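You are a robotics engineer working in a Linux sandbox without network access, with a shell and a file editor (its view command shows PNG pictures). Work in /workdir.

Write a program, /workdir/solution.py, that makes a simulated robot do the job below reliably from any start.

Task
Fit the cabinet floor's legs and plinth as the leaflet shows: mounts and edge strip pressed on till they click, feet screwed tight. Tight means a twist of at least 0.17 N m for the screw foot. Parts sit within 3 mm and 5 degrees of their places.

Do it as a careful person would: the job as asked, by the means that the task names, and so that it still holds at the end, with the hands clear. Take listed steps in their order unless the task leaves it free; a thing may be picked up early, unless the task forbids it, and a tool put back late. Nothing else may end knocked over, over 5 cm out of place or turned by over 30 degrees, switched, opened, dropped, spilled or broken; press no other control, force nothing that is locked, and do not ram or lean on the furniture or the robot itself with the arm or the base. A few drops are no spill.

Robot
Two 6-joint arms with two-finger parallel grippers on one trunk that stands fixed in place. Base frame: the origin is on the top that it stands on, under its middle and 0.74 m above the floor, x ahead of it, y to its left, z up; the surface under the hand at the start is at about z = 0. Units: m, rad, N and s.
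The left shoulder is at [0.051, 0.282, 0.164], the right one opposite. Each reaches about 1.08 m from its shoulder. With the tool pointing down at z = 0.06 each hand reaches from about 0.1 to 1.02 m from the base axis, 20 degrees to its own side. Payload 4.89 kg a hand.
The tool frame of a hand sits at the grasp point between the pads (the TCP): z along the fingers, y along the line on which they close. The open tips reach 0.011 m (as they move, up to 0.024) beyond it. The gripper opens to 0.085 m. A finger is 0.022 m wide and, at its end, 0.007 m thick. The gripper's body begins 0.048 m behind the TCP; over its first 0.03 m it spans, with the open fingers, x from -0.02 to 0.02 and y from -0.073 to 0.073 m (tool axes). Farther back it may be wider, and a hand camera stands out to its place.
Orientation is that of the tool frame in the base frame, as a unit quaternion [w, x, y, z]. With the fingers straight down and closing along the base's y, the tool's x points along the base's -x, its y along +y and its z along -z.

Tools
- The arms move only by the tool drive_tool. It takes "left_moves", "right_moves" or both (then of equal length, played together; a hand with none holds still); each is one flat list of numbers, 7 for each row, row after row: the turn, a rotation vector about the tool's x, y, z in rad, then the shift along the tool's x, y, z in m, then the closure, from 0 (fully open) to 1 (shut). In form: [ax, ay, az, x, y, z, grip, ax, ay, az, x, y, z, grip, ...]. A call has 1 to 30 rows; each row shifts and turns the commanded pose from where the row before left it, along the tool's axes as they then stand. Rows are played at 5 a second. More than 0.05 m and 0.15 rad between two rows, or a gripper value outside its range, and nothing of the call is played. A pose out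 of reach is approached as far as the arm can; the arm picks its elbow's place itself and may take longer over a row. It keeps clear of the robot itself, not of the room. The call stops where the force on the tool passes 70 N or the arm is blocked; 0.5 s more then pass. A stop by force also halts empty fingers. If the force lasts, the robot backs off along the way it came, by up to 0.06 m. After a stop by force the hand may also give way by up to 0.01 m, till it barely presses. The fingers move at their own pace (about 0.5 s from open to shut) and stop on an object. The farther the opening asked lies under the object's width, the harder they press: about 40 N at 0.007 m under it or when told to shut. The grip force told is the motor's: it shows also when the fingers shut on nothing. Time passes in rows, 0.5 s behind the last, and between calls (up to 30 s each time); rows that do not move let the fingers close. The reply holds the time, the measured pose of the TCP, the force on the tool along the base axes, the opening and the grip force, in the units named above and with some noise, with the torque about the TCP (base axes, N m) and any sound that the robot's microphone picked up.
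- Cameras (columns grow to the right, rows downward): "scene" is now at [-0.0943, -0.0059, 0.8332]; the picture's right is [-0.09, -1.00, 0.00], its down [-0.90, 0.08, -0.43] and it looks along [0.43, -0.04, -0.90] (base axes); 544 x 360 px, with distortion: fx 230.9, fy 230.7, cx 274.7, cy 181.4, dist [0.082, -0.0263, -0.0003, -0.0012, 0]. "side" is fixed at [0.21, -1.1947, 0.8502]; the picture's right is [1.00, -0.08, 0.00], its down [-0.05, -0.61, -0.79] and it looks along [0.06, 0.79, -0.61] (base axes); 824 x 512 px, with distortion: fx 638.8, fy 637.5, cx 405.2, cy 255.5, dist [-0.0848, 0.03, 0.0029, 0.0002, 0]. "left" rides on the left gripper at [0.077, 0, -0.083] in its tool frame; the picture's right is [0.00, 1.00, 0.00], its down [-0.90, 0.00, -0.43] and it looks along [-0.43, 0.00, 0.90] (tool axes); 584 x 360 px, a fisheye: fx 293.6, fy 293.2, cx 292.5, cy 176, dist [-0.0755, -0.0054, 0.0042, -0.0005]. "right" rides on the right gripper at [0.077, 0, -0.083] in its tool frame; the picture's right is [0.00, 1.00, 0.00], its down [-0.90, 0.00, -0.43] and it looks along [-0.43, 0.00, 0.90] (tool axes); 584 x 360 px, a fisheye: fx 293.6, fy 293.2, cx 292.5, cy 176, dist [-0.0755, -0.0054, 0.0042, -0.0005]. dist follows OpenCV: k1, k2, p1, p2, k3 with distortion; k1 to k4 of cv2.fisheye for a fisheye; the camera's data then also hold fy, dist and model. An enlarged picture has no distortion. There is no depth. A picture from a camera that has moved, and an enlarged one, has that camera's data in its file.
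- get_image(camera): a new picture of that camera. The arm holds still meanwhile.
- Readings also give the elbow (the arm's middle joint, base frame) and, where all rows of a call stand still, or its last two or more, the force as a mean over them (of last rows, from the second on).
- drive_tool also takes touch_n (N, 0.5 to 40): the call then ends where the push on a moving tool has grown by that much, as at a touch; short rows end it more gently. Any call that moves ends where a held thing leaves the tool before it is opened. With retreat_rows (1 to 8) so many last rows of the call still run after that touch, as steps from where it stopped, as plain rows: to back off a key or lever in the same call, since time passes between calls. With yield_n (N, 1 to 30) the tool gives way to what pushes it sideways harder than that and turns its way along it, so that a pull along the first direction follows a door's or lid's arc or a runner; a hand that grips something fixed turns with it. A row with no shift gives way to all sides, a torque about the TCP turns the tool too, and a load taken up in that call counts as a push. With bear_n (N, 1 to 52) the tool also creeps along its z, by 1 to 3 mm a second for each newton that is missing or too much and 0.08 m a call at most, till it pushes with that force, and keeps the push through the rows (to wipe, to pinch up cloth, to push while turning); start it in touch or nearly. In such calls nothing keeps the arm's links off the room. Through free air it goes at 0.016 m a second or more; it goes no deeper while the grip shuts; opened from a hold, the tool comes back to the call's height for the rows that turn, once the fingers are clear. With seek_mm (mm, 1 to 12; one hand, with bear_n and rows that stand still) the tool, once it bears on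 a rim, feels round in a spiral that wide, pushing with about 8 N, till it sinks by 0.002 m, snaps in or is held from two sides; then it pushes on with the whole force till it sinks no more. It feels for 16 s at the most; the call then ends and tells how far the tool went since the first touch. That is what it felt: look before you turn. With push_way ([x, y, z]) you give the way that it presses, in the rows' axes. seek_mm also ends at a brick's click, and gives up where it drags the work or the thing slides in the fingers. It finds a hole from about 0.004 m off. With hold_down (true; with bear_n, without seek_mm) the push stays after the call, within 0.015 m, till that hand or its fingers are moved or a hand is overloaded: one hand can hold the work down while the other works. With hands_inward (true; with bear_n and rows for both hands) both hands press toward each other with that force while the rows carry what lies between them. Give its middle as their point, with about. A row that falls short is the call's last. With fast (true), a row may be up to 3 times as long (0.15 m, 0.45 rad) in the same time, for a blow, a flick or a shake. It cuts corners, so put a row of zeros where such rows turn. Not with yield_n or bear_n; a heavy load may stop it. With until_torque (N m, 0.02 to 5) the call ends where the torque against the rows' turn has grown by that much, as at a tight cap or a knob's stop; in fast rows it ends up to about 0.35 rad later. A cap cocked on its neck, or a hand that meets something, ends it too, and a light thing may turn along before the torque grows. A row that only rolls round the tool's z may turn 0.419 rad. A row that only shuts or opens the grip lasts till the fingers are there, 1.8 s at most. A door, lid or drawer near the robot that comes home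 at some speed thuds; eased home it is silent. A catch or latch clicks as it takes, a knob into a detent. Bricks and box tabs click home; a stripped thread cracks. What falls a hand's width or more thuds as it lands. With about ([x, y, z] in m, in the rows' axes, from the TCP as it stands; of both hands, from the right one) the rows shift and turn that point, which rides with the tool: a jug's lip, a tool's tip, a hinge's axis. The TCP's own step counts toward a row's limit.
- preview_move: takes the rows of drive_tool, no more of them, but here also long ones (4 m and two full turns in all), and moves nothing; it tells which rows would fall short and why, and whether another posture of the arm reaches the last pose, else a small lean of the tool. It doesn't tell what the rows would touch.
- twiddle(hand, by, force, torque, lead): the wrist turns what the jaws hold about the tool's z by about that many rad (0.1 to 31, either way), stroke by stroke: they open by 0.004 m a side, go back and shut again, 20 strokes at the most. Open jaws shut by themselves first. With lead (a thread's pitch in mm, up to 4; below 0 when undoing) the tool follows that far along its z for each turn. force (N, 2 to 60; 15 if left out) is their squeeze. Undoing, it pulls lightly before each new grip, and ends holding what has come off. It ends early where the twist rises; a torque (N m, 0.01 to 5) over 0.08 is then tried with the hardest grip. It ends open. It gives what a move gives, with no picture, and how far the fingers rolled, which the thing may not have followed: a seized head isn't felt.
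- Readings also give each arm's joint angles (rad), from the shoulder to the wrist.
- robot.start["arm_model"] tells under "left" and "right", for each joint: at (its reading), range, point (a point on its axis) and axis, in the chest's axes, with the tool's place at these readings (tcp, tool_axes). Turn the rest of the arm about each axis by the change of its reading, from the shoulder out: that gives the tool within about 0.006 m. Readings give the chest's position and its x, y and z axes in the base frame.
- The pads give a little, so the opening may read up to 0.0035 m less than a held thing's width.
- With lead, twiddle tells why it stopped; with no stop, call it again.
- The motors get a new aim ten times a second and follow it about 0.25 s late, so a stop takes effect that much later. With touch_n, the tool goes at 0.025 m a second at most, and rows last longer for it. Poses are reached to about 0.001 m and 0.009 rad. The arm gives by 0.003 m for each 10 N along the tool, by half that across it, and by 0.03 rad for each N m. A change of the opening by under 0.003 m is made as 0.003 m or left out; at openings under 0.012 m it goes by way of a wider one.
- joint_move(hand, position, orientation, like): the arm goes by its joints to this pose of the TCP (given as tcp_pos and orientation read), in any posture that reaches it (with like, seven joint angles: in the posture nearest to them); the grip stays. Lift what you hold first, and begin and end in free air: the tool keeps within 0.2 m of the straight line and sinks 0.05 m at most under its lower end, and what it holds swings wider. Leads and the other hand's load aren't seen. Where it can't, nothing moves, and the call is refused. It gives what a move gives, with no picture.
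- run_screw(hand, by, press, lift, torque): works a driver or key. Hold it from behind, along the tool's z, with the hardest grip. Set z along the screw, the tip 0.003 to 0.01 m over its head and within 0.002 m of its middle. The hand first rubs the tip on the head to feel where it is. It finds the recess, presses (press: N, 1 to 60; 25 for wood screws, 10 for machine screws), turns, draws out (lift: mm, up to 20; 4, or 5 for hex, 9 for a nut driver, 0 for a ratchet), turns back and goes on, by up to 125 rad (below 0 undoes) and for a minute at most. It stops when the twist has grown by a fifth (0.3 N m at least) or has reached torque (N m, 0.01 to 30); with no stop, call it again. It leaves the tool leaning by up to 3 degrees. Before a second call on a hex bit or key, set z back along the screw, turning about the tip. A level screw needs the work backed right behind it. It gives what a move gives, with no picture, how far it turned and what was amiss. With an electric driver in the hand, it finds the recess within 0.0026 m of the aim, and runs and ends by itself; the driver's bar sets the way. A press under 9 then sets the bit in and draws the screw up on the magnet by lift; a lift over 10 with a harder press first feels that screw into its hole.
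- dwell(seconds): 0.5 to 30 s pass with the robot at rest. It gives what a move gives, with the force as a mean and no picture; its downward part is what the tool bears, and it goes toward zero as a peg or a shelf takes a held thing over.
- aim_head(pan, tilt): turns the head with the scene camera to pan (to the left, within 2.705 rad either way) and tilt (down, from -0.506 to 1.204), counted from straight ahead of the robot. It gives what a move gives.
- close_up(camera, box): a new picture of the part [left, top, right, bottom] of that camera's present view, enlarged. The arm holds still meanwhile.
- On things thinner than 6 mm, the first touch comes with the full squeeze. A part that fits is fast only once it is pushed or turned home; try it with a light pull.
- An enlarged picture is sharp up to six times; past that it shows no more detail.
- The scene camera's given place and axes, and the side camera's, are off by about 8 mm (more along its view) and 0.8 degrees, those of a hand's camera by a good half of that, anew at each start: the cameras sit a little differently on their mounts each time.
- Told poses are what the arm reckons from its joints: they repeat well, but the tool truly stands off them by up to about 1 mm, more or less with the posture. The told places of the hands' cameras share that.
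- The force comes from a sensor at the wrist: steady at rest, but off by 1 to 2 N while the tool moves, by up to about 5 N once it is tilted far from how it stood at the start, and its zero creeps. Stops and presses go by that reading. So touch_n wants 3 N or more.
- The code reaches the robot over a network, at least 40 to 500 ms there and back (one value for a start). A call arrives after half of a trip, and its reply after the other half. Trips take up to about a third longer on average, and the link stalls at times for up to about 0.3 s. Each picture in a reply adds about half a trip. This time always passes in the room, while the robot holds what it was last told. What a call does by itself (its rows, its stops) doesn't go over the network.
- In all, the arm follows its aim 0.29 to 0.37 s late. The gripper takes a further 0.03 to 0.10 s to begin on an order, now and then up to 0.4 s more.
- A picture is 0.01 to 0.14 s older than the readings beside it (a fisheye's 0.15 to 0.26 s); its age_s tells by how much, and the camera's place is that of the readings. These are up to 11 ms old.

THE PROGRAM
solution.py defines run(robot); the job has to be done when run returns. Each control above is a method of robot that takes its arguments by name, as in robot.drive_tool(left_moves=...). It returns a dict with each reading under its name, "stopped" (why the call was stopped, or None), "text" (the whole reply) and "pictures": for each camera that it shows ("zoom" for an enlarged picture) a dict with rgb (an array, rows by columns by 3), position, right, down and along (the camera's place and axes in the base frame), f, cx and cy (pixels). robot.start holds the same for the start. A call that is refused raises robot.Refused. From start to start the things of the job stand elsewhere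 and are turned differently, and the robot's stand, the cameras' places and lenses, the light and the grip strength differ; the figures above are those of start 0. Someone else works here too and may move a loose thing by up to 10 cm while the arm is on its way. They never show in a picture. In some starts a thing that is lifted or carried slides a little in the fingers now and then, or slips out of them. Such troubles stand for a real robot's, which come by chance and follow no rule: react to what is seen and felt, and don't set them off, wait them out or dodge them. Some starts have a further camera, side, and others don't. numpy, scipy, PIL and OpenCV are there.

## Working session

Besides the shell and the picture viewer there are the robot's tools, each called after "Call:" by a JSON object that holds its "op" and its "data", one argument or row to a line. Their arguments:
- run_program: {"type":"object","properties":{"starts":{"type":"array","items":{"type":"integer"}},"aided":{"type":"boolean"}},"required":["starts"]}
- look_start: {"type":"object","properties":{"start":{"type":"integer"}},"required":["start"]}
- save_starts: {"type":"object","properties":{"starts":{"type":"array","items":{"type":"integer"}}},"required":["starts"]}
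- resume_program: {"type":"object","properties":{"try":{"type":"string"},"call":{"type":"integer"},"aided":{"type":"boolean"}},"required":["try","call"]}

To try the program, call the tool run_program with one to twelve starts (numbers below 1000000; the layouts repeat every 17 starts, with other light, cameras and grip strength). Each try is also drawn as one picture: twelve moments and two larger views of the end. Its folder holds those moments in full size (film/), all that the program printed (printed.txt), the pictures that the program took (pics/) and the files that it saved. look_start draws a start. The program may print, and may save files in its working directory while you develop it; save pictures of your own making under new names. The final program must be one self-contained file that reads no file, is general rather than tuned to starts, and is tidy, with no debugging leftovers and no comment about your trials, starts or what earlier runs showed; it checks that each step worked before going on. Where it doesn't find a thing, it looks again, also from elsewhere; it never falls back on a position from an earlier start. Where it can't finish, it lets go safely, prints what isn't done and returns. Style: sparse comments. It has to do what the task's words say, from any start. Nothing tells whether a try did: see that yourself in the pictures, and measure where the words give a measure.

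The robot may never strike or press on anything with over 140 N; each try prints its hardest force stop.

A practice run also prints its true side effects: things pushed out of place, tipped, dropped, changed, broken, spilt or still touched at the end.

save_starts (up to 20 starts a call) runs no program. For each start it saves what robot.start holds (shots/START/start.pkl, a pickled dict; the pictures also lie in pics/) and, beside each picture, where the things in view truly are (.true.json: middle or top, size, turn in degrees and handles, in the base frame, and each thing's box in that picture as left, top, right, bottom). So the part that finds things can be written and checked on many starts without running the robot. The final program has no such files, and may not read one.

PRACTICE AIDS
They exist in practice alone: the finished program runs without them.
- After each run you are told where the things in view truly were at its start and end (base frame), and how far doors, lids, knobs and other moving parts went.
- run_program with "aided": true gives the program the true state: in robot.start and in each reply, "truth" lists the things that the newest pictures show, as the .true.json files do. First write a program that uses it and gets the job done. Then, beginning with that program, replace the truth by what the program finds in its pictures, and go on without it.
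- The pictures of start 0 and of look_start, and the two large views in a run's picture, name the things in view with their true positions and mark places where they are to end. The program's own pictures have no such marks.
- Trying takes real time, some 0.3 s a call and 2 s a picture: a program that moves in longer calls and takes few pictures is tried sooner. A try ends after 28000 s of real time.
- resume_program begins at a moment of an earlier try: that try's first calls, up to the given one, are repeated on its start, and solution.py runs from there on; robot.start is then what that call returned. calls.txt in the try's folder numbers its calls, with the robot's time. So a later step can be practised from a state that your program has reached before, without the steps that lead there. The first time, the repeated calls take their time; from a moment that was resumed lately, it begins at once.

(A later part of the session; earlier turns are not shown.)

Call:
{"op": "run_program", "data": {
  "starts": [0,8,13,5],
  "aided": true
}}

```text
start 0: the program ran to its end; ended at 925 s after 537 calls; force stops 0; side effects: none; picture: runs/020_start0/film.png
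truly, at the start (base frame, m): cabinet floor panel middle [0.275, -0.049, 0.012], turned -8.0 degrees; plinth clip middle [0.429, 0.306, 0.015], turned -164.0 degrees; plinth clip middle [0.437, -0.383, 0.015], turned -164.0 degrees; plinth board middle [0.34, 0.16, 0.047], turned 0.0 degrees; leg mount middle [0.503, 0.247, 0.02], turned -124.0 degrees; screw foot middle [0.469, 0.4, 0.028], turned 24.0 degrees; leg mount middle [0.172, -0.38, 0.02], turned -93.0 degrees; screw foot middle [0.369, -0.521, 0.028], turned 119.0 degrees; leg mount middle [0.226, 0.416, 0.02], turned -164.0 degrees; screw foot middle [0.329, 0.388, 0.028], turned 80.0 degrees; leg mount middle [0.399, -0.238, 0.032], turned 7.0 degrees; screw foot middle [0.223, -0.479, 0.028], turned 49.0 degrees; plinth edge strip middle [0.272, -0.261, 0.008], turned -170.0 degrees; leaflet middle [0.638, -0.111, 0.133], turned -95.0 degrees; taped screw carton middle [0.71, -0.6, 0.03], turned -98.0 degrees
truly, at the end (base frame, m): cabinet floor panel middle [0.275, -0.05, 0.012], turned -9.0 degrees; plinth clip middle [0.162, -0.099, 0.041], turned -9.0 degrees; plinth clip middle [0.369, -0.131, 0.041], turned -9.0 degrees; plinth board middle [0.34, 0.16, 0.047], turned 0.0 degrees; leg mount middle [0.387, -0.015, 0.042], turned 171.0 degrees; screw foot middle [0.469, 0.4, 0.028], turned 24.0 degrees; leg mount middle [0.163, -0.086, 0.041], turned 171.0 degrees; screw foot middle [0.387, -0.015, 0.084], turned -161.0 degrees; leg mount middle [0.179, 0.017, 0.041], turned 171.0 degrees; screw foot middle [0.371, -0.118, 0.095], turned 38.0 degrees; leg mount middle [0.371, -0.118, 0.041], turned 172.0 degrees; screw foot middle [0.223, -0.479, 0.028], turned 49.0 degrees; plinth edge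 strip middle [0.272, -0.261, 0.007], turned -170.0 degrees
Setback: a pose is out of the right arm's reach
Setback: a pose is out of the right arm's reach
Setback: a pose is out of the right arm's reach
Setback: a pose is out of the right arm's reach
Setback: a pose is out of the right arm's reach
Setback: a pose is out of the right arm's reach
Setback: a pose is out of the right arm's reach
Setback: a pose is out of the right arm's reach
Setback: a pose is out of the right arm's reach
Setback: a pose is out of the right arm's reach
Not fitted: foot, foot, foot, board, strip

start 8: the program ran to its end; ended at 615 s after 368 calls; force stops 0; side effects: none; picture: runs/020_start8/film.png
truly, at the start (base frame, m): cabinet floor panel middle [0.33, -0.05, 0.012], turned -90.0 degrees; plinth clip middle [0.556, 0.286, 0.015], turned 89.0 degrees; plinth clip middle [0.575, -0.311, 0.015], turned -8.0 degrees; plinth board middle [0.34, 0.16, 0.047], turned 0.0 degrees; leg mount middle [0.308, 0.404, 0.02], turned -12.0 degrees; screw foot middle [0.185, 0.275, 0.028], turned -55.0 degrees; leg mount middle [0.4, -0.286, 0.029], turned 179.0 degrees; screw foot middle [0.034, -0.262, 0.028], turned -156.0 degrees; leg mount middle [0.167, 0.011, 0.02], turned -121.0 degrees; screw foot middle [0.4, 0.383, 0.028], turned 3.0 degrees; leg mount middle [0.228, -0.261, 0.031], turned -173.0 degrees; screw foot middle [0.166, -0.527, 0.028], turned 21.0 degrees; plinth edge strip middle [0.34, -0.26, 0.008], turned 0.0 degrees; leaflet middle [0.655, -0.027, 0.133], turned -92.0 degrees; taped screw carton middle [0.71, -0.6, 0.03], turned -98.0 degrees
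truly, at the end (base frame, m): cabinet floor panel middle [0.329, -0.05, 0.012], turned -90.0 degrees; plinth clip middle [0.264, 0.055, 0.041], turned -90.0 degrees; plinth clip middle [0.573, -0.314, 0.015], turned -7.0 degrees; plinth board middle [0.34, 0.16, 0.047], turned 0.0 degrees; leg mount middle [0.38, -0.155, 0.041], turned -91.0 degrees; screw foot middle [0.185, 0.275, 0.028], turned -55.0 degrees; leg mount middle [0.381, 0.055, 0.041], turned 90.0 degrees; screw foot middle [0.034, -0.262, 0.028], turned -156.0 degrees; leg mount middle [0.277, 0.055, 0.041], turned -90.0 degrees; screw foot middle [0.4, 0.383, 0.028], turned 3.0 degrees; leg mount middle [0.276, -0.155, 0.041], turned -91.0 degrees; screw foot middle [0.166, -0.527, 0.028], turned 21.0 degrees; plinth edge strip middle [0.34, -0.257, 0.008], turned -1.0 degrees
Setback: the left arm was held up (stopped in row 5 (left hand): the held thing left the tool; the commanded pose is now the measured one)
Setback: the right arm was held up (stopped in row 5 (right hand): the held thing left the tool; the commanded pose is now the measured one)
Setback: no way was found to move a clip
Setback: no way was found to move a clip
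Setback: no way was found to move a clip
Setback: no way was found to move a clip
Setback: no way was found to move a clip
Setback: no way was found to move a clip
Setback: no way was found to move a clip
Setback: no way was found to move a clip
Setback: no way was found to move a clip
Setback: no way was found to move a clip
Not fitted: clip, foot, foot, foot, foot, board, strip

start 13: the program ran to its end; ended at 1144 s after 896 calls; force stops 0; side effects: none; picture: runs/020_start13/film.png
truly, at the start (base frame, m): cabinet floor panel middle [0.261, -0.012, 0.012], turned -180.0 degrees; plinth clip middle [0.546, 0.201, 0.015], turned 95.0 degrees; plinth clip middle [0.476, -0.392, 0.015], turned 45.0 degrees; plinth board middle [0.34, 0.16, 0.047], turned 0.0 degrees; leg mount middle [0.527, 0.293, 0.02], turned 38.0 degrees; screw foot middle [0.187, 0.343, 0.028], turned -138.0 degrees; leg mount middle [0.275, -0.521, 0.02], turned -63.0 degrees; screw foot middle [0.178, -0.48, 0.02], turned -39.0 degrees; leg mount middle [0.423, 0.336, 0.02], turned -12.0 degrees; screw foot middle [0.335, 0.405, 0.02], turned 28.0 degrees; leg mount middle [0.183, -0.302, 0.02], turned 138.0 degrees; screw foot middle [0.105, -0.203, 0.028], turned 88.0 degrees; plinth edge strip middle [0.34, -0.26, 0.008], turned 0.0 degrees; taped screw carton middle [0.71, -0.6, 0.03], turned -98.0 degrees; leaflet middle [0.634, -0.12, 0.133], turned -88.0 degrees
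truly, at the end (base frame, m): cabinet floor panel middle [0.261, -0.013, 0.012], turned -180.0 degrees; plinth clip middle [0.366, 0.053, 0.042], turned 180.0 degrees; plinth clip middle [0.156, 0.052, 0.041], turned 180.0 degrees; plinth board middle [0.34, 0.16, 0.047], turned 0.0 degrees; leg mount middle [0.366, 0.039, 0.042], turned -1.0 degrees; screw foot middle [0.187, 0.343, 0.028], turned -138.0 degrees; leg mount middle [0.156, -0.065, 0.041], turned -180.0 degrees; screw foot middle [0.156, 0.039, 0.095], turned -124.0 degrees; leg mount middle [0.156, 0.039, 0.041], turned 0.0 degrees; screw foot middle [0.366, -0.065, 0.083], turned -161.0 degrees; leg mount middle [0.366, -0.065, 0.041], turned 0.0 degrees; screw foot middle [0.366, 0.039, 0.085], turned 106.0 degrees; plinth edge strip middle [0.34, -0.26, 0.008], turned 0.0 degrees
Setback: a mount did not go in
Setback: a pose is out of the left arm's reach
Setback: a pose is out of the left arm's reach
Setback: a pose is out of the left arm's reach
Setback: a pose is out of the left arm's reach
Setback: a pose is out of the left arm's reach
Setback: a pose is out of the left arm's reach
Setback: a pose is out of the left arm's reach
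Setback: a pose is out of the left arm's reach
Setback: a pose is out of the left arm's reach
Not fitted: foot, foot, board, strip

start 5: the program ran to its end; ended at 749 s after 436 calls; force stops 0; side effects: none; picture: runs/020_start5/film.png
truly, at the start (base frame, m): cabinet floor panel middle [0.33, 0.05, 0.012], turned -90.0 degrees; plinth clip middle [0.514, 0.324, 0.015], turned -71.0 degrees; plinth clip middle [0.119, -0.241, 0.015], turned -26.0 degrees; plinth board middle [0.34, 0.26, 0.047], turned 0.0 degrees; leg mount middle [0.173, 0.315, 0.02], turned -17.0 degrees; screw foot middle [0.179, 0.501, 0.028], turned -106.0 degrees; leg mount middle [0.47, -0.216, 0.02], turned 149.0 degrees; screw foot middle [0.255, -0.325, 0.036], turned -90.0 degrees; leg mount middle [0.43, 0.443, 0.02], turned 128.0 degrees; screw foot middle [0.137, 0.131, 0.028], turned 163.0 degrees; leg mount middle [0.071, -0.111, 0.02], turned -34.0 degrees; screw foot middle [0.432, -0.387, 0.028], turned 64.0 degrees; plinth edge strip middle [0.261, -0.147, 0.008], turned -5.0 degrees; leaflet middle [0.628, 0.011, 0.133], turned -92.0 degrees
truly, at the end (base frame, m): cabinet floor panel middle [0.329, 0.05, 0.012], turned -90.0 degrees; plinth clip middle [0.262, 0.156, 0.041], turned -91.0 degrees; plinth clip middle [0.261, -0.054, 0.041], turned -91.0 degrees; plinth board middle [0.34, 0.26, 0.047], turned 0.0 degrees; leg mount middle [0.277, 0.156, 0.041], turned -90.0 degrees; screw foot middle [0.179, 0.501, 0.028], turned -106.0 degrees; leg mount middle [0.381, 0.155, 0.041], turned -90.0 degrees; screw foot middle [0.255, -0.325, 0.036], turned -90.0 degrees; leg mount middle [0.38, -0.055, 0.042], turned 89.0 degrees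; screw foot middle [0.38, -0.055, 0.096], turned 172.0 degrees; leg mount middle [0.276, -0.054, 0.041], turned 90.0 degrees; screw foot middle [0.432, -0.387, 0.028], turned 64.0 degrees; plinth edge strip middle [0.261, -0.147, 0.008], turned -5.0 degrees
Setback: a pose is out of the left arm's reach
Setback: a pose is out of the left arm's reach
Setback: a pose is out of the left arm's reach
Setback: a pose is out of the left arm's reach
Setback: a pose is out of the left arm's reach
Setback: a pose is out of the left arm's reach
Setback: a pose is out of the left arm's reach
Setback: a pose is out of the left arm's reach
Setback: a pose is out of the left arm's reach
Setback: a pose is out of the left arm's reach
Not fitted: foot, foot, foot, foot, board, strip
```

```bash
cd /workdir && cut -c1-200 runs/020_start0/log.txt | grep -v "touch_n': 6" | head -190
```

```text
  100 #58 look (272.1,-43.1,77.7) True 
  151 #95 look (272.1,-43.1,77.7) True 
  171 #109 survey pa93(274.8,-48.9,11.3) bo75(340.3,161.3,45.9) le94(636,-108,133.3) bl84(300.3,279.5,12.9) bl73(300.1,-382.4,11.4) mo90(226.9,417.1,19.5) mo89(399.5,-238.6,31.1) mo86(171.5,-380.9,18.
  171 #109 plan left mount (502.9,247.9,19.8) cost 3.5 w34 lean 33,62 FINAL to (386.2,-12.8,20.4) 
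  189 #111 inspect err (1.8,-0.9,-1.3) yaw -0.5 tilt 95.7/95 
  199 #115 take True gap 34.0 
  212 #123 track 0.77 err (-0.4,0.3,-0.4) yaw -0.4 tilt 0.2/0 at (274.5,-48.7,20.6) -8.4 
  212 #123 check_hold 0.84 err (-0.9,0.6,0.8) yaw -0.5 tilt 0.1/0 hold (-1.3,13.6,25.7) 
  222 #131 track 0.89 err (-0.1,0.2,0.0) yaw -0.4 tilt 0.2/0 at (274.9,-48.8,21.0) -8.4 
  222 #131 check_hold 0.83 err (-1.5,1.9,0.4) yaw -0.4 tilt 0.3/0 hold (-1.3,14.0,25.7) 
  226 #133      l {'touch_n': 5} 4 p (385.9,-27.6,58.1) F [1.1, -1.0, 1.8] T [0.1, 0.1, 0.16] gap 0.034 q5 -0.419  stopped in row 4 (left hand): the force on the tool changed by as much as was asked; 
  226 #133 lower (11.1) 
  228 #134      l {'bear_n': 10} 5 p (385.9,-27.8,58.1) F [1.1, -0.6, 10.1] T [0.27, 0.14, 0.2] gap 0.034 q5 -0.415  
  230 #135      l {'bear_n': 32} 5 p (386.0,-28.0,58.0) F [-1.4, 0.9, 32.3] T [0.6, 0.17, 0.26] gap 0.034 q5 -0.408  
  232 #136      l {'bear_n': 42} 5 p (386.0,-28.2,57.3) F [-2.5, 3.1, 41.7] T [0.79, 0.18, 0.23] gap 0.034 q5 -0.407  
  234 #137      l {'bear_n': 52} 5 p (386.1,-28.4,57.2) F [-3.5, 3.6, 51.3] T [0.93, 0.14, 0.2] gap 0.034 q5 -0.401  
  234 #137 click_in False h (10.5) 
  248 #147 track 0.91 err (-0.2,0.2,0.0) yaw -0.5 tilt 0.2/0 at (274.8,-48.8,21.0) -8.5 
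  248 #147 check_hold 0.83 err (-1.2,1.3,-0.9) yaw -0.0 tilt 0.3/0 hold (-1.3,13.9,25.7) 
  257 #155 track 0.88 err (-0.1,0.2,0.2) yaw -0.5 tilt 0.3/0 at (274.8,-48.8,21.2) -8.5 
  257 #155 check_hold 0.83 err (-1.1,1.8,-0.3) yaw -1.3 tilt 0.3/0 hold (-1.5,14.2,25.7) 
  261 #157      l {'touch_n': 5} 4 p (386.1,-27.0,57.5) F [1.3, -1.8, 0.5] T [0.23, 0.05, 0.15] gap 0.034 q5 -0.412  stopped in row 4 (left hand): the force on the tool changed by as much as was asked
  261 #157 lower (10.3) 
  263 #158      l {'bear_n': 10} 5 p (386.1,-27.1,57.5) F [0.1, -0.2, 10.1] T [0.42, 0.18, 0.14] gap 0.034 q5 -0.41  
  265 #159      l {'bear_n': 32} 5 p (386.2,-27.5,57.3) F [-1.3, 3.9, 29.2] T [0.75, 0.32, 0.21] gap 0.034 q5 -0.405  
  267 #160      l {'bear_n': 42} 5 p (386.2,-27.8,57.3) F [-2.4, 4.9, 41.4] T [1.0, 0.26, 0.2] gap 0.034 q5 -0.4  
  269 #161      l {'bear_n': 52} 5 p (386.2,-28.1,57.2) F [-3.0, 6.0, 51.5] T [1.14, 0.2, 0.18] gap 0.034 q5 -0.394  
  269 #161 click_in False h (10.4) 
  283 #171 track 0.90 err (-0.6,0.4,0.1) yaw -0.4 tilt 0.3/0 at (274.4,-48.6,21.1) -8.4 
  283 #171 check_hold 0.83 err (-1.0,1.5,-0.9) yaw -0.0 tilt 0.2/0 hold (-1.3,13.8,25.7) 
  293 #179 track 0.90 err (-0.2,0.2,0.4) yaw -0.5 tilt 0.3/0 at (274.8,-48.8,21.4) -8.5 
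  293 #179 check_hold 0.83 err (-1.4,1.7,0.3) yaw -0.3 tilt 0.1/0 hold (-1.3,14.1,25.7) 
  297 #181      l {'touch_n': 5} 4 p (385.2,-26.8,57.2) F [1.7, -1.8, -0.6] T [0.2, 0.09, 0.21] gap 0.034 q5 -0.41  stopped in row 4 (left hand): the force on the tool changed by as much as was asked;
  297 #181 lower (9.7) 
  299 #182      l {'bear_n': 10} 5 p (384.5,-25.9,54.9) F [-2.1, 2.7, 9.6] T [0.49, 0.32, 0.2] gap 0.034 q5 -0.414  
  302 #183      l {'bear_n': 32, 'seek_mm': 4} 5 p (384.2,-25.7,46.6) F [2.4, -2.4, 0.4] T [0.51, 0.33, 0.23] gap 0.034 q5 -0.41 HEARD snap stopped in row 5 (left hand): it sank and bears again, or is
  302 #183 click_in True h (-0.8) 
  312 #191 track 0.95 err (0.6,0.4,0.3) yaw -0.4 tilt 0.2/0 at (275.6,-48.6,21.3) -8.4 
  312 #191 fill ======== mount True 
  312 #191 plan left mount (399.5,-238.6,31.1) cost 3.3 w34 lean 27,62 FINAL to (371.9,-115.3,21.6) 
  327 #199 inspect err (0.3,0.4,0.3) yaw -0.0 tilt 89.4/90 
  336 #203 take True gap 34.0 
  351 #211 track 0.89 err (0.2,0.2,0.1) yaw -0.4 tilt 0.1/0 at (275.2,-48.8,21.1) -8.4 
  351 #211 check_hold 0.71 err (0.4,2.0,-4.4) yaw 0.3 tilt 1.8/1 hold (0.1,16.5,30.1) 
  361 #219 track 0.92 err (0.4,0.3,0.3) yaw -0.4 tilt 0.1/0 at (275.4,-48.6,21.3) -8.4 
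  361 #219 check_hold 0.84 err (0.4,2.8,-4.0) yaw -0.8 tilt 0.5/1 hold (-0.2,16.9,30.0) 
  364 #221      l {'touch_n': 5} 4 p (369.8,-132.2,58.3) F [1.4, -1.6, -0.5] T [0.14, 0.06, 0.17] gap 0.034 q5 -0.325  
  364 #221 lower (6.8) 
  366 #222      l {'bear_n': 10} 5 p (369.1,-131.0,55.3) F [-0.1, 3.2, 9.3] T [0.47, 0.1, 0.09] gap 0.034 q5 -0.323  
  368 #223      l {'bear_n': 32} 5 p (368.9,-131.3,46.4) F [-0.8, 5.8, 27.8] T [0.6, 0.12, 0.14] gap 0.034 q5 -0.321 HEARD snap 
  368 #223 click_in True h (-4.9) 
  384 #234 track 0.95 err (0.5,0.9,0.2) yaw 0.6 tilt 0.1/0 at (275.5,-49.1,21.2) -8.4 
  384 #234 fill ======== mount True 
  384 #234 plan left mount (226.9,417.1,19.5) cost 5.4 w34 lean 21,65 detour to (610.3,240.0,11.1) 
  397 #241 inspect err (1.0,0.6,0.1) yaw 0.5 tilt 94.8/95 
  407 #245 take True gap 33.1 
  417 #252 check_hold 0.85 err (0.2,-0.2,2.6) yaw -0.1 tilt 30.8/32 hold (-6.1,15.2,32.0) 
  422 #254      l {'touch_n': 4} 13 p (607.1,246.3,48.7) F [-4.2, 0.5, 0.6] T [-0.1, -0.18, 0.33] gap 0.0331 q5 -0.054  stopped in row 12 (left hand): the force on the tool changed by as much as was a
  432 #262 inspect err (-0.2,1.3,0.7) yaw -0.0 tilt 33.7/32 
  432 #262 plan left mount (600.8,241.3,28.7) cost 1.6 w34 lean 19,15 FINAL to (179.3,17.7,21.1) 
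  436 #264 inspect err (-0.4,1.1,-0.1) yaw 0.3 tilt 33.4/32 
  446 #268 take True gap 34.0 
  456 #275 track 0.83 err (0.3,0.8,0.9) yaw 0.3 tilt 0.1/0 at (275.3,-49.2,21.9) -8.7 
  456 #275 check_hold 0.93 err (0.9,0.9,0.4) yaw -0.4 tilt 1.1/1 hold (0.6,5.0,30.9) 
  466 #283 track 0.92 err (0.5,0.8,1.0) yaw 0.2 tilt 0.2/0 at (275.6,-49.2,22.0) -8.8 
  466 #283 check_hold 0.91 err (1.1,0.8,0.7) yaw 0.1 tilt 1.1/2 hold (0.6,5.3,30.7) 
  470 #285      l {'touch_n': 5} 4 p (178.6,11.8,61.2) F [-0.9, -1.5, 0.9] T [0.1, -0.07, -0.02] gap 0.034 q5 -0.632  
  470 #285 lower (8.1) 
  472 #286      l {'bear_n': 10} 5 p (178.2,12.1,54.3) F [-1.0, -3.0, 2.1] T [-0.07, 0.06, -0.04] gap 0.034 q5 -0.635  
  474 #287      l {'bear_n': 32} 5 p (177.4,12.6,51.0) F [-7.0, 6.0, 30.2] T [0.29, -0.34, -0.03] gap 0.034 q5 -0.623 HEARD snap 
  474 #287 click_in True h (-2.1) 
  489 #298 track 0.99 err (0.4,0.9,0.7) yaw 0.3 tilt 0.0/0 at (275.4,-49.1,21.7) -8.7 
  489 #298 fill ======== mount True [2.7s]
  489 #298 plan left mount (171.5,-380.9,18.7) cost 7.6 w58 lean 31,30 detour to (600.0,340.6,21.3) 
  499 #301 inspect err (0.4,0.7,0.2) yaw -0.3 tilt 95.3/95 
  509 #305 take True gap 58.0 
  521 #312 check_hold 0.94 err (0.5,1.6,2.5) yaw 0.4 tilt 97.5/98 hold (0.8,19.9,-4.2) 
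  526 #314      l {'touch_n': 4} 12 p (600.0,338.4,43.7) F [0.4, -1.6, 0.6] T [0.3, -0.01, 0.01] gap 0.058 q5 -1.405  stopped in row 12 (left hand): the force on the tool changed by as much as was ask
  536 #322 inspect err (0.9,1.4,-0.8) yaw 0.2 tilt 95.1/95 
  536 #322 plan left mount (600.9,360.4,19.2) cost 3.2 w34 lean 20,43 detour to (600.0,349.7,11.1) 
  546 #329 inspect err (0.6,1.1,-0.2) yaw 0.3 tilt 95.3/95 
  556 #333 take True gap 33.6 
  566 #340 check_hold 0.80 err (-0.1,1.0,0.6) yaw -0.1 tilt 37.0/32 hold (-0.3,15.7,24.2) 
  571 #342      l {'touch_n': 4} 12 p (600.3,351.2,41.3) F [1.3, -1.8, 1.4] T [0.26, 0.05, 0.09] gap 0.0336 q5 -1.333  stopped in row 12 (left hand): the force on the tool changed by as much as was as
  581 #350 inspect err (1.0,1.6,-2.6) yaw -0.2 tilt 32.2/32 
  581 #350 plan left mount (601.0,360.6,25.4) cost 1.4 w34 lean 17,15 FINAL to (163.8,-84.7,21.6) 
  591 #357 inspect err (1.0,0.9,-0.4) yaw -0.0 tilt 32.0/32 
  601 #361 take True gap 34.0 
  611 #368 track 0.94 err (0.5,0.5,0.8) yaw 0.3 tilt 0.2/0 at (275.5,-49.5,21.8) -8.7 
  611 #368 check_hold 0.82 err (0.7,0.0,0.7) yaw 0.1 tilt 1.0/1 hold (0.4,3.2,30.5) 
  621 #376 track 0.97 err (0.6,0.6,0.7) yaw 0.3 tilt 0.2/0 at (275.5,-49.4,21.7) -8.7 
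  621 #376 check_hold 0.92 err (0.3,-0.0,0.6) yaw 0.4 tilt 0.3/1 hold (0.5,3.2,31.0) 
  625 #378      l {'touch_n': 5} 4 p (163.2,-88.1,59.6) F [-0.7, -1.0, -0.1] T [0.17, 0.01, 0.01] gap 0.034 q5 -0.538  
  625 #378 lower (6.8) 
  627 #379      l {'bear_n': 10} 5 p (163.1,-88.9,53.1) F [-2.6, 1.7, 10.8] T [0.24, -0.12, 0.0] gap 0.034 q5 -0.531  
  629 #380      l {'bear_n': 32} 5 p (162.0,-88.7,50.0) F [-8.0, 6.8, 32.1] T [0.35, -0.27, 0.04] gap 0.034 q5 -0.524 HEARD snap 
  629 #380 click_in True h (-2.8) 
  645 #391 track 0.99 err (0.5,0.7,0.6) yaw 0.3 tilt 0.2/0 at (275.5,-49.2,21.6) -8.7 
  645 #391 fill ======== mount True [4.6s]
  645 #391 plan right clip (436.9,-382.2,13.5) cost 1.8 w44 lean 0,0 FINAL to (371.5,-116.4,26.5) 
  658 #399 inspect err (-0.4,1.3,1.2) yaw 0.3 tilt 0.3/0 
  668 #403 take True gap 43.9 
  674 #405 track 0.87 err (-0.2,-0.1,0.6) yaw 0.4 tilt 0.1/0 at (274.8,-50.1,21.6) -8.6 
  674 #405 check_hold 0.73 err (0.5,-0.9,-0.4) yaw -0.7 tilt 1.5/0 hold (-0.3,0.5,27.7) 
  678 #408 track 0.87 err (-0.1,0.0,0.6) yaw 0.5 tilt 0.2/0 at (274.9,-50.0,21.6) -8.5 
  678 #408 check_hold 0.70 err (0.1,-0.8,0.5) yaw -1.3 tilt 0.9/1 hold (-0.4,0.6,27.5) 
  684 #410      r {'touch_n': 5} 18 p (370.8,-116.1,70.1) F [0.9, -0.6, -1.3] T [0.1, 0.08, -0.03] gap 0.0439 q5 -0.967  stopped in row 14 (right hand): the force on the tool changed by as much as was
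  684 #410 lower (16.8) 
  686 #411      r {'bear_n': 10} 5 p (370.7,-116.2,60.8) F [-0.2, -3.5, 2.4] T [-0.16, 0.16, -0.04] gap 0.0439 q5 -0.963  
  688 #412 slide_on False h (7.4) 
  698 #420 track 0.94 err (0.1,-0.1,0.3) yaw 0.4 tilt 0.1/0 at (275.1,-50.1,21.3) -8.6 
  698 #420 check_hold 0.71 err (-0.3,-0.6,-0.6) yaw -0.1 tilt 0.4/1 hold (-0.3,0.5,27.8) 
  702 #423 track 0.88 err (-0.1,0.0,0.4) yaw 0.5 tilt 0.1/0 at (274.9,-50.0,21.4) -8.5 
  702 #423 check_hold 0.72 err (0.4,-0.1,-1.3) yaw -0.1 tilt 0.5/1 hold (-0.3,0.1,28.2) 
  709 #425      r {'touch_n': 5} 18 p (371.0,-116.8,54.3) F [0.4, -0.4, 0.4] T [0.07, 0.05, -0.02] gap 0.0439 q5 -0.946  
  709 #425 lower (0.5) 
  709 #425 slide_on True h (0.5) 
  719 #433 track 0.98 err (-0.4,-0.1,0.5) yaw 0.5 tilt 0.2/0 at (274.7,-50.1,21.5) -8.5 
  719 #433 fill ======== clip True 
  719 #433 plan right clip (429.8,307.3,13.6) cost 1.8 w44 lean 1,0 FINAL to (163.1,-86.0,26.3) 
  730 #440 inspect err (0.4,0.2,0.2) yaw 0.6 tilt 0.7/0 
  740 #444 take True gap 43.9 
  752 #451 track 0.81 err (-0.0,-0.2,0.2) yaw 0.5 tilt 0.1/0 at (275.0,-50.2,21.2) -8.5 
  752 #451 check_hold 0.72 err (0.7,-0.3,-1.2) yaw -0.2 tilt 0.8/1 hold (-0.5,0.7,27.5) 
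  762 #459 track 0.82 err (-0.1,0.1,0.0) yaw 0.5 tilt 0.0/0 at (274.9,-49.9,21.0) -8.5 
  762 #459 check_hold 0.73 err (-0.1,1.4,-1.2) yaw -0.4 tilt 2.7/2 hold (-0.3,-1.7,28.8) 
  764 #461 track 0.92 err (-0.2,0.1,0.0) yaw 0.5 tilt 0.1/0 at (274.8,-49.9,21.0) -8.5 
  764 #461 check_hold 0.74 err (0.2,-0.2,-0.1) yaw 0.2 tilt 2.5/1 hold (-0.5,0.6,27.0) 
  766 #463 track 0.92 err (-0.1,0.0,0.1) yaw 0.4 tilt 0.1/0 at (274.9,-50.0,21.1) -8.6 
  766 #463 check_hold 0.71 err (-0.3,-0.2,-1.0) yaw -0.2 tilt 0.8/1 hold (-0.3,0.6,27.3) 
  774 #465      r {'touch_n': 5} 18 p (163.5,-84.8,53.8) F [0.5, -0.3, 0.2] T [0.07, 0.06, 0.0] gap 0.0439 q5 -0.524  stopped in row 18 (right hand): the force on the tool changed by as much as was as
  774 #465 lower (1.1) 
  774 #465 slide_on True h (1.1) 
  777 #468 track 0.95 err (-0.0,0.2,0.1) yaw 0.4 tilt 0.1/0 at (275.0,-49.8,21.1) -8.6 
  777 #468 fill ======== clip True 
  777 #468 plan right foot (369.5,-519.7,28.3) cost 1.0 w51 lean 1,0 FINAL to (386.6,-14.1,55.0) 
  784 #470 inspect err (-0.6,1.6,-1.2) yaw 0.0 tilt 3.2/0 
  794 #474 take True gap 51.6 
  800 #478 track 0.96 err (-0.1,0.1,0.3) yaw 0.5 tilt 0.1/0 at (275.0,-49.9,21.3) -8.5 
  800 #478 check_hold 0.77 err (-0.4,1.9,-1.9) yaw 0.0 tilt 2.4/3 hold (0.2,-0.0,58.9) 
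  810 #486 track 0.96 err (-0.0,0.0,0.4) yaw 0.5 tilt 0.2/0 at (275.0,-49.9,21.4) -8.5 
  810 #486 check_hold 0.80 err (-0.3,1.6,-2.2) yaw 0.0 tilt 1.1/1 hold (-0.2,-0.1,58.7) 
  814 #488      r {'touch_n': 4} 5 p (387.0,-14.2,123.9) F [0.5, -0.4, 0.1] T [0.02, 0.07, -0.01] gap 0.0516 q5 -0.529 HEARD pop stopped in row 5 (right hand): the force on the tool changed by as much
  814 #488 lower (10.1) 
  814 #488 start_thread True h (10.1) 
  814 #488 free_arc right 60 
  814 #488 free_arc right 60 
  819 #489      r {'bear_n': 4, 'until_torque': 0.16} 14 p (388.2,-14.3,123.3) F [2.0, -0.8, 4.1] T [-0.14, -0.1, 0.03] gap 0.0512 q5 2.964  
  819 #489 stroke False turned 3.5 
  832 #493      r {'bear_n': 4, 'until_torque': 0.16} 24 p (387.5,-14.3,117.7) F [1.7, 0.3, 3.7] T [0.05, -0.12, 0.02] gap 0.0512 q5 2.969  
  832 #493 stroke False turned 9.4 
  848 #497      r {'bear_n': 4, 'until_torque': 0.16} 24 p (387.4,-14.6,112.3) F [2.8, 0.5, 2.7] T [0.01, -0.13, 0.04] gap 0.0508 q5 2.96  
  848 #497 stroke False turned 15.4 
  858 #501      r {'bear_n': 4, 'until_torque': 0.16} 7 p (387.5,-13.0,110.4) F [3.1, 2.0, 3.0] T [0.31, -0.14, 0.03] gap 0.0512 q5 -1.321  
  863 #502      r {'bear_n': 4, 'until_torque': 0.16} 30 p (386.7,-14.1,109.0) F [0.6, -0.8, 0.1] T [0.08, 0.02, -0.25] gap 0.0508 q5 0.344  stopped in row 23 (right hand): the torque grew by the amou
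  865 #503      r {'bear_n': 12} 4 p (387.2,-13.7,108.4) F [-2.0, -2.3, 12.4] T [-0.1, 0.09, 0.03] gap 0.0508 q5 0.368  
  867 #504      r {'bear_n': 12} 4 p (387.2,-13.5,108.4) F [-1.3, -2.9, 12.7] T [0.0, 0.18, 0.26] gap 0.0508 q5 0.4  
  869 #505      r {'bear_n': 12} 4 p (386.8,-13.8,108.4) F [1.3, -2.3, 11.2] T [-0.08, 0.18, 0.29] gap 0.0508 q5 0.442  
  871 #506      r {'bear_n': 12} 4 p (387.0,-13.7,108.4) F [0.4, -2.7, 11.8] T [-0.05, 0.04, 0.31] gap 0.0508 q5 0.482  
  871 #506 stroke True turned 18.7 
  876 #510 track 0.94 err (0.4,-0.3,-0.2) yaw -0.0 tilt 0.3/0 at (275.4,-50.2,20.8) -9.0 
  876 #510 fill ======== foot True [2.5s]
  876 #510 plan right foot (329.3,388.9,26.6) cost 1.0 w51 lean 0,0 FINAL to (371.1,-117.9,54.6) 
  882 #512 inspect err (-0.0,-0.8,-1.9) yaw 0.0 tilt 4.3/0 
  892 #516 take True gap 52.0 
  896 #518 track 0.93 err (0.2,-0.4,0.7) yaw 0.2 tilt 0.3/0 at (275.3,-50.4,21.7) -8.8 
  896 #518 check_hold 0.71 err (1.5,-1.2,-2.6) yaw 0.0 tilt 2.9/4 hold (-0.5,-0.5,60.1) 
  901 #521 track 0.93 err (0.1,-0.6,1.3) yaw 0.2 tilt 0.3/0 at (275.2,-50.6,22.3) -8.8 
  901 #521 check_hold 0.73 err (1.8,-0.1,-2.9) yaw 0.0 tilt 1.6/3 hold (-0.9,-0.9,60.1) 
  903 #523 track 0.93 err (0.1,-0.6,1.7) yaw 0.2 tilt 0.3/0 at (275.2,-50.6,22.7) -8.8 
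  903 #523 check_hold 0.74 err (1.3,-0.1,-1.7) yaw 0.0 tilt 0.5/2 hold (-0.7,-0.7,59.6) 
  912 #530 track 0.94 err (0.2,-0.4,1.7) yaw 0.2 tilt 0.4/0 at (275.2,-50.4,22.7) -8.8 
  912 #530 check_hold 0.66 err (1.4,-0.2,-2.5) yaw 0.0 tilt 1.1/2 hold (-1.5,-1.2,60.3) 
  916 #532      r {'touch_n': 4} 5 p (369.8,-117.3,125.9) F [0.7, -0.2, -0.8] T [-0.13, 0.14, 0.0] gap 0.052 q5 0.48  
  916 #532 lower (9.2) 
  916 #532 start_thread True h (9.2) 
  916 #532 free_arc right 60 
  919 #535 track 0.81 err (0.3,-0.3,0.7) yaw 0.2 tilt 0.2/0 at (275.3,-50.2,21.7) -8.8 
  919 #535 free_arc left 60 
  919 #535 free_arc right 60 
  919 #535 free_arc left 60 
  919 #535 free_arc right 60 
  919 #535 free_arc left 60 
  919 #535 free_arc right 60 
  919 #535 free_arc left 60 
  919 #535 free_arc right 60 
  919 #535 free_arc left 60 
  919 #535 free_arc right 60 
  919 #535 free_arc left 60 
  919 #535 free_arc right 60 
```

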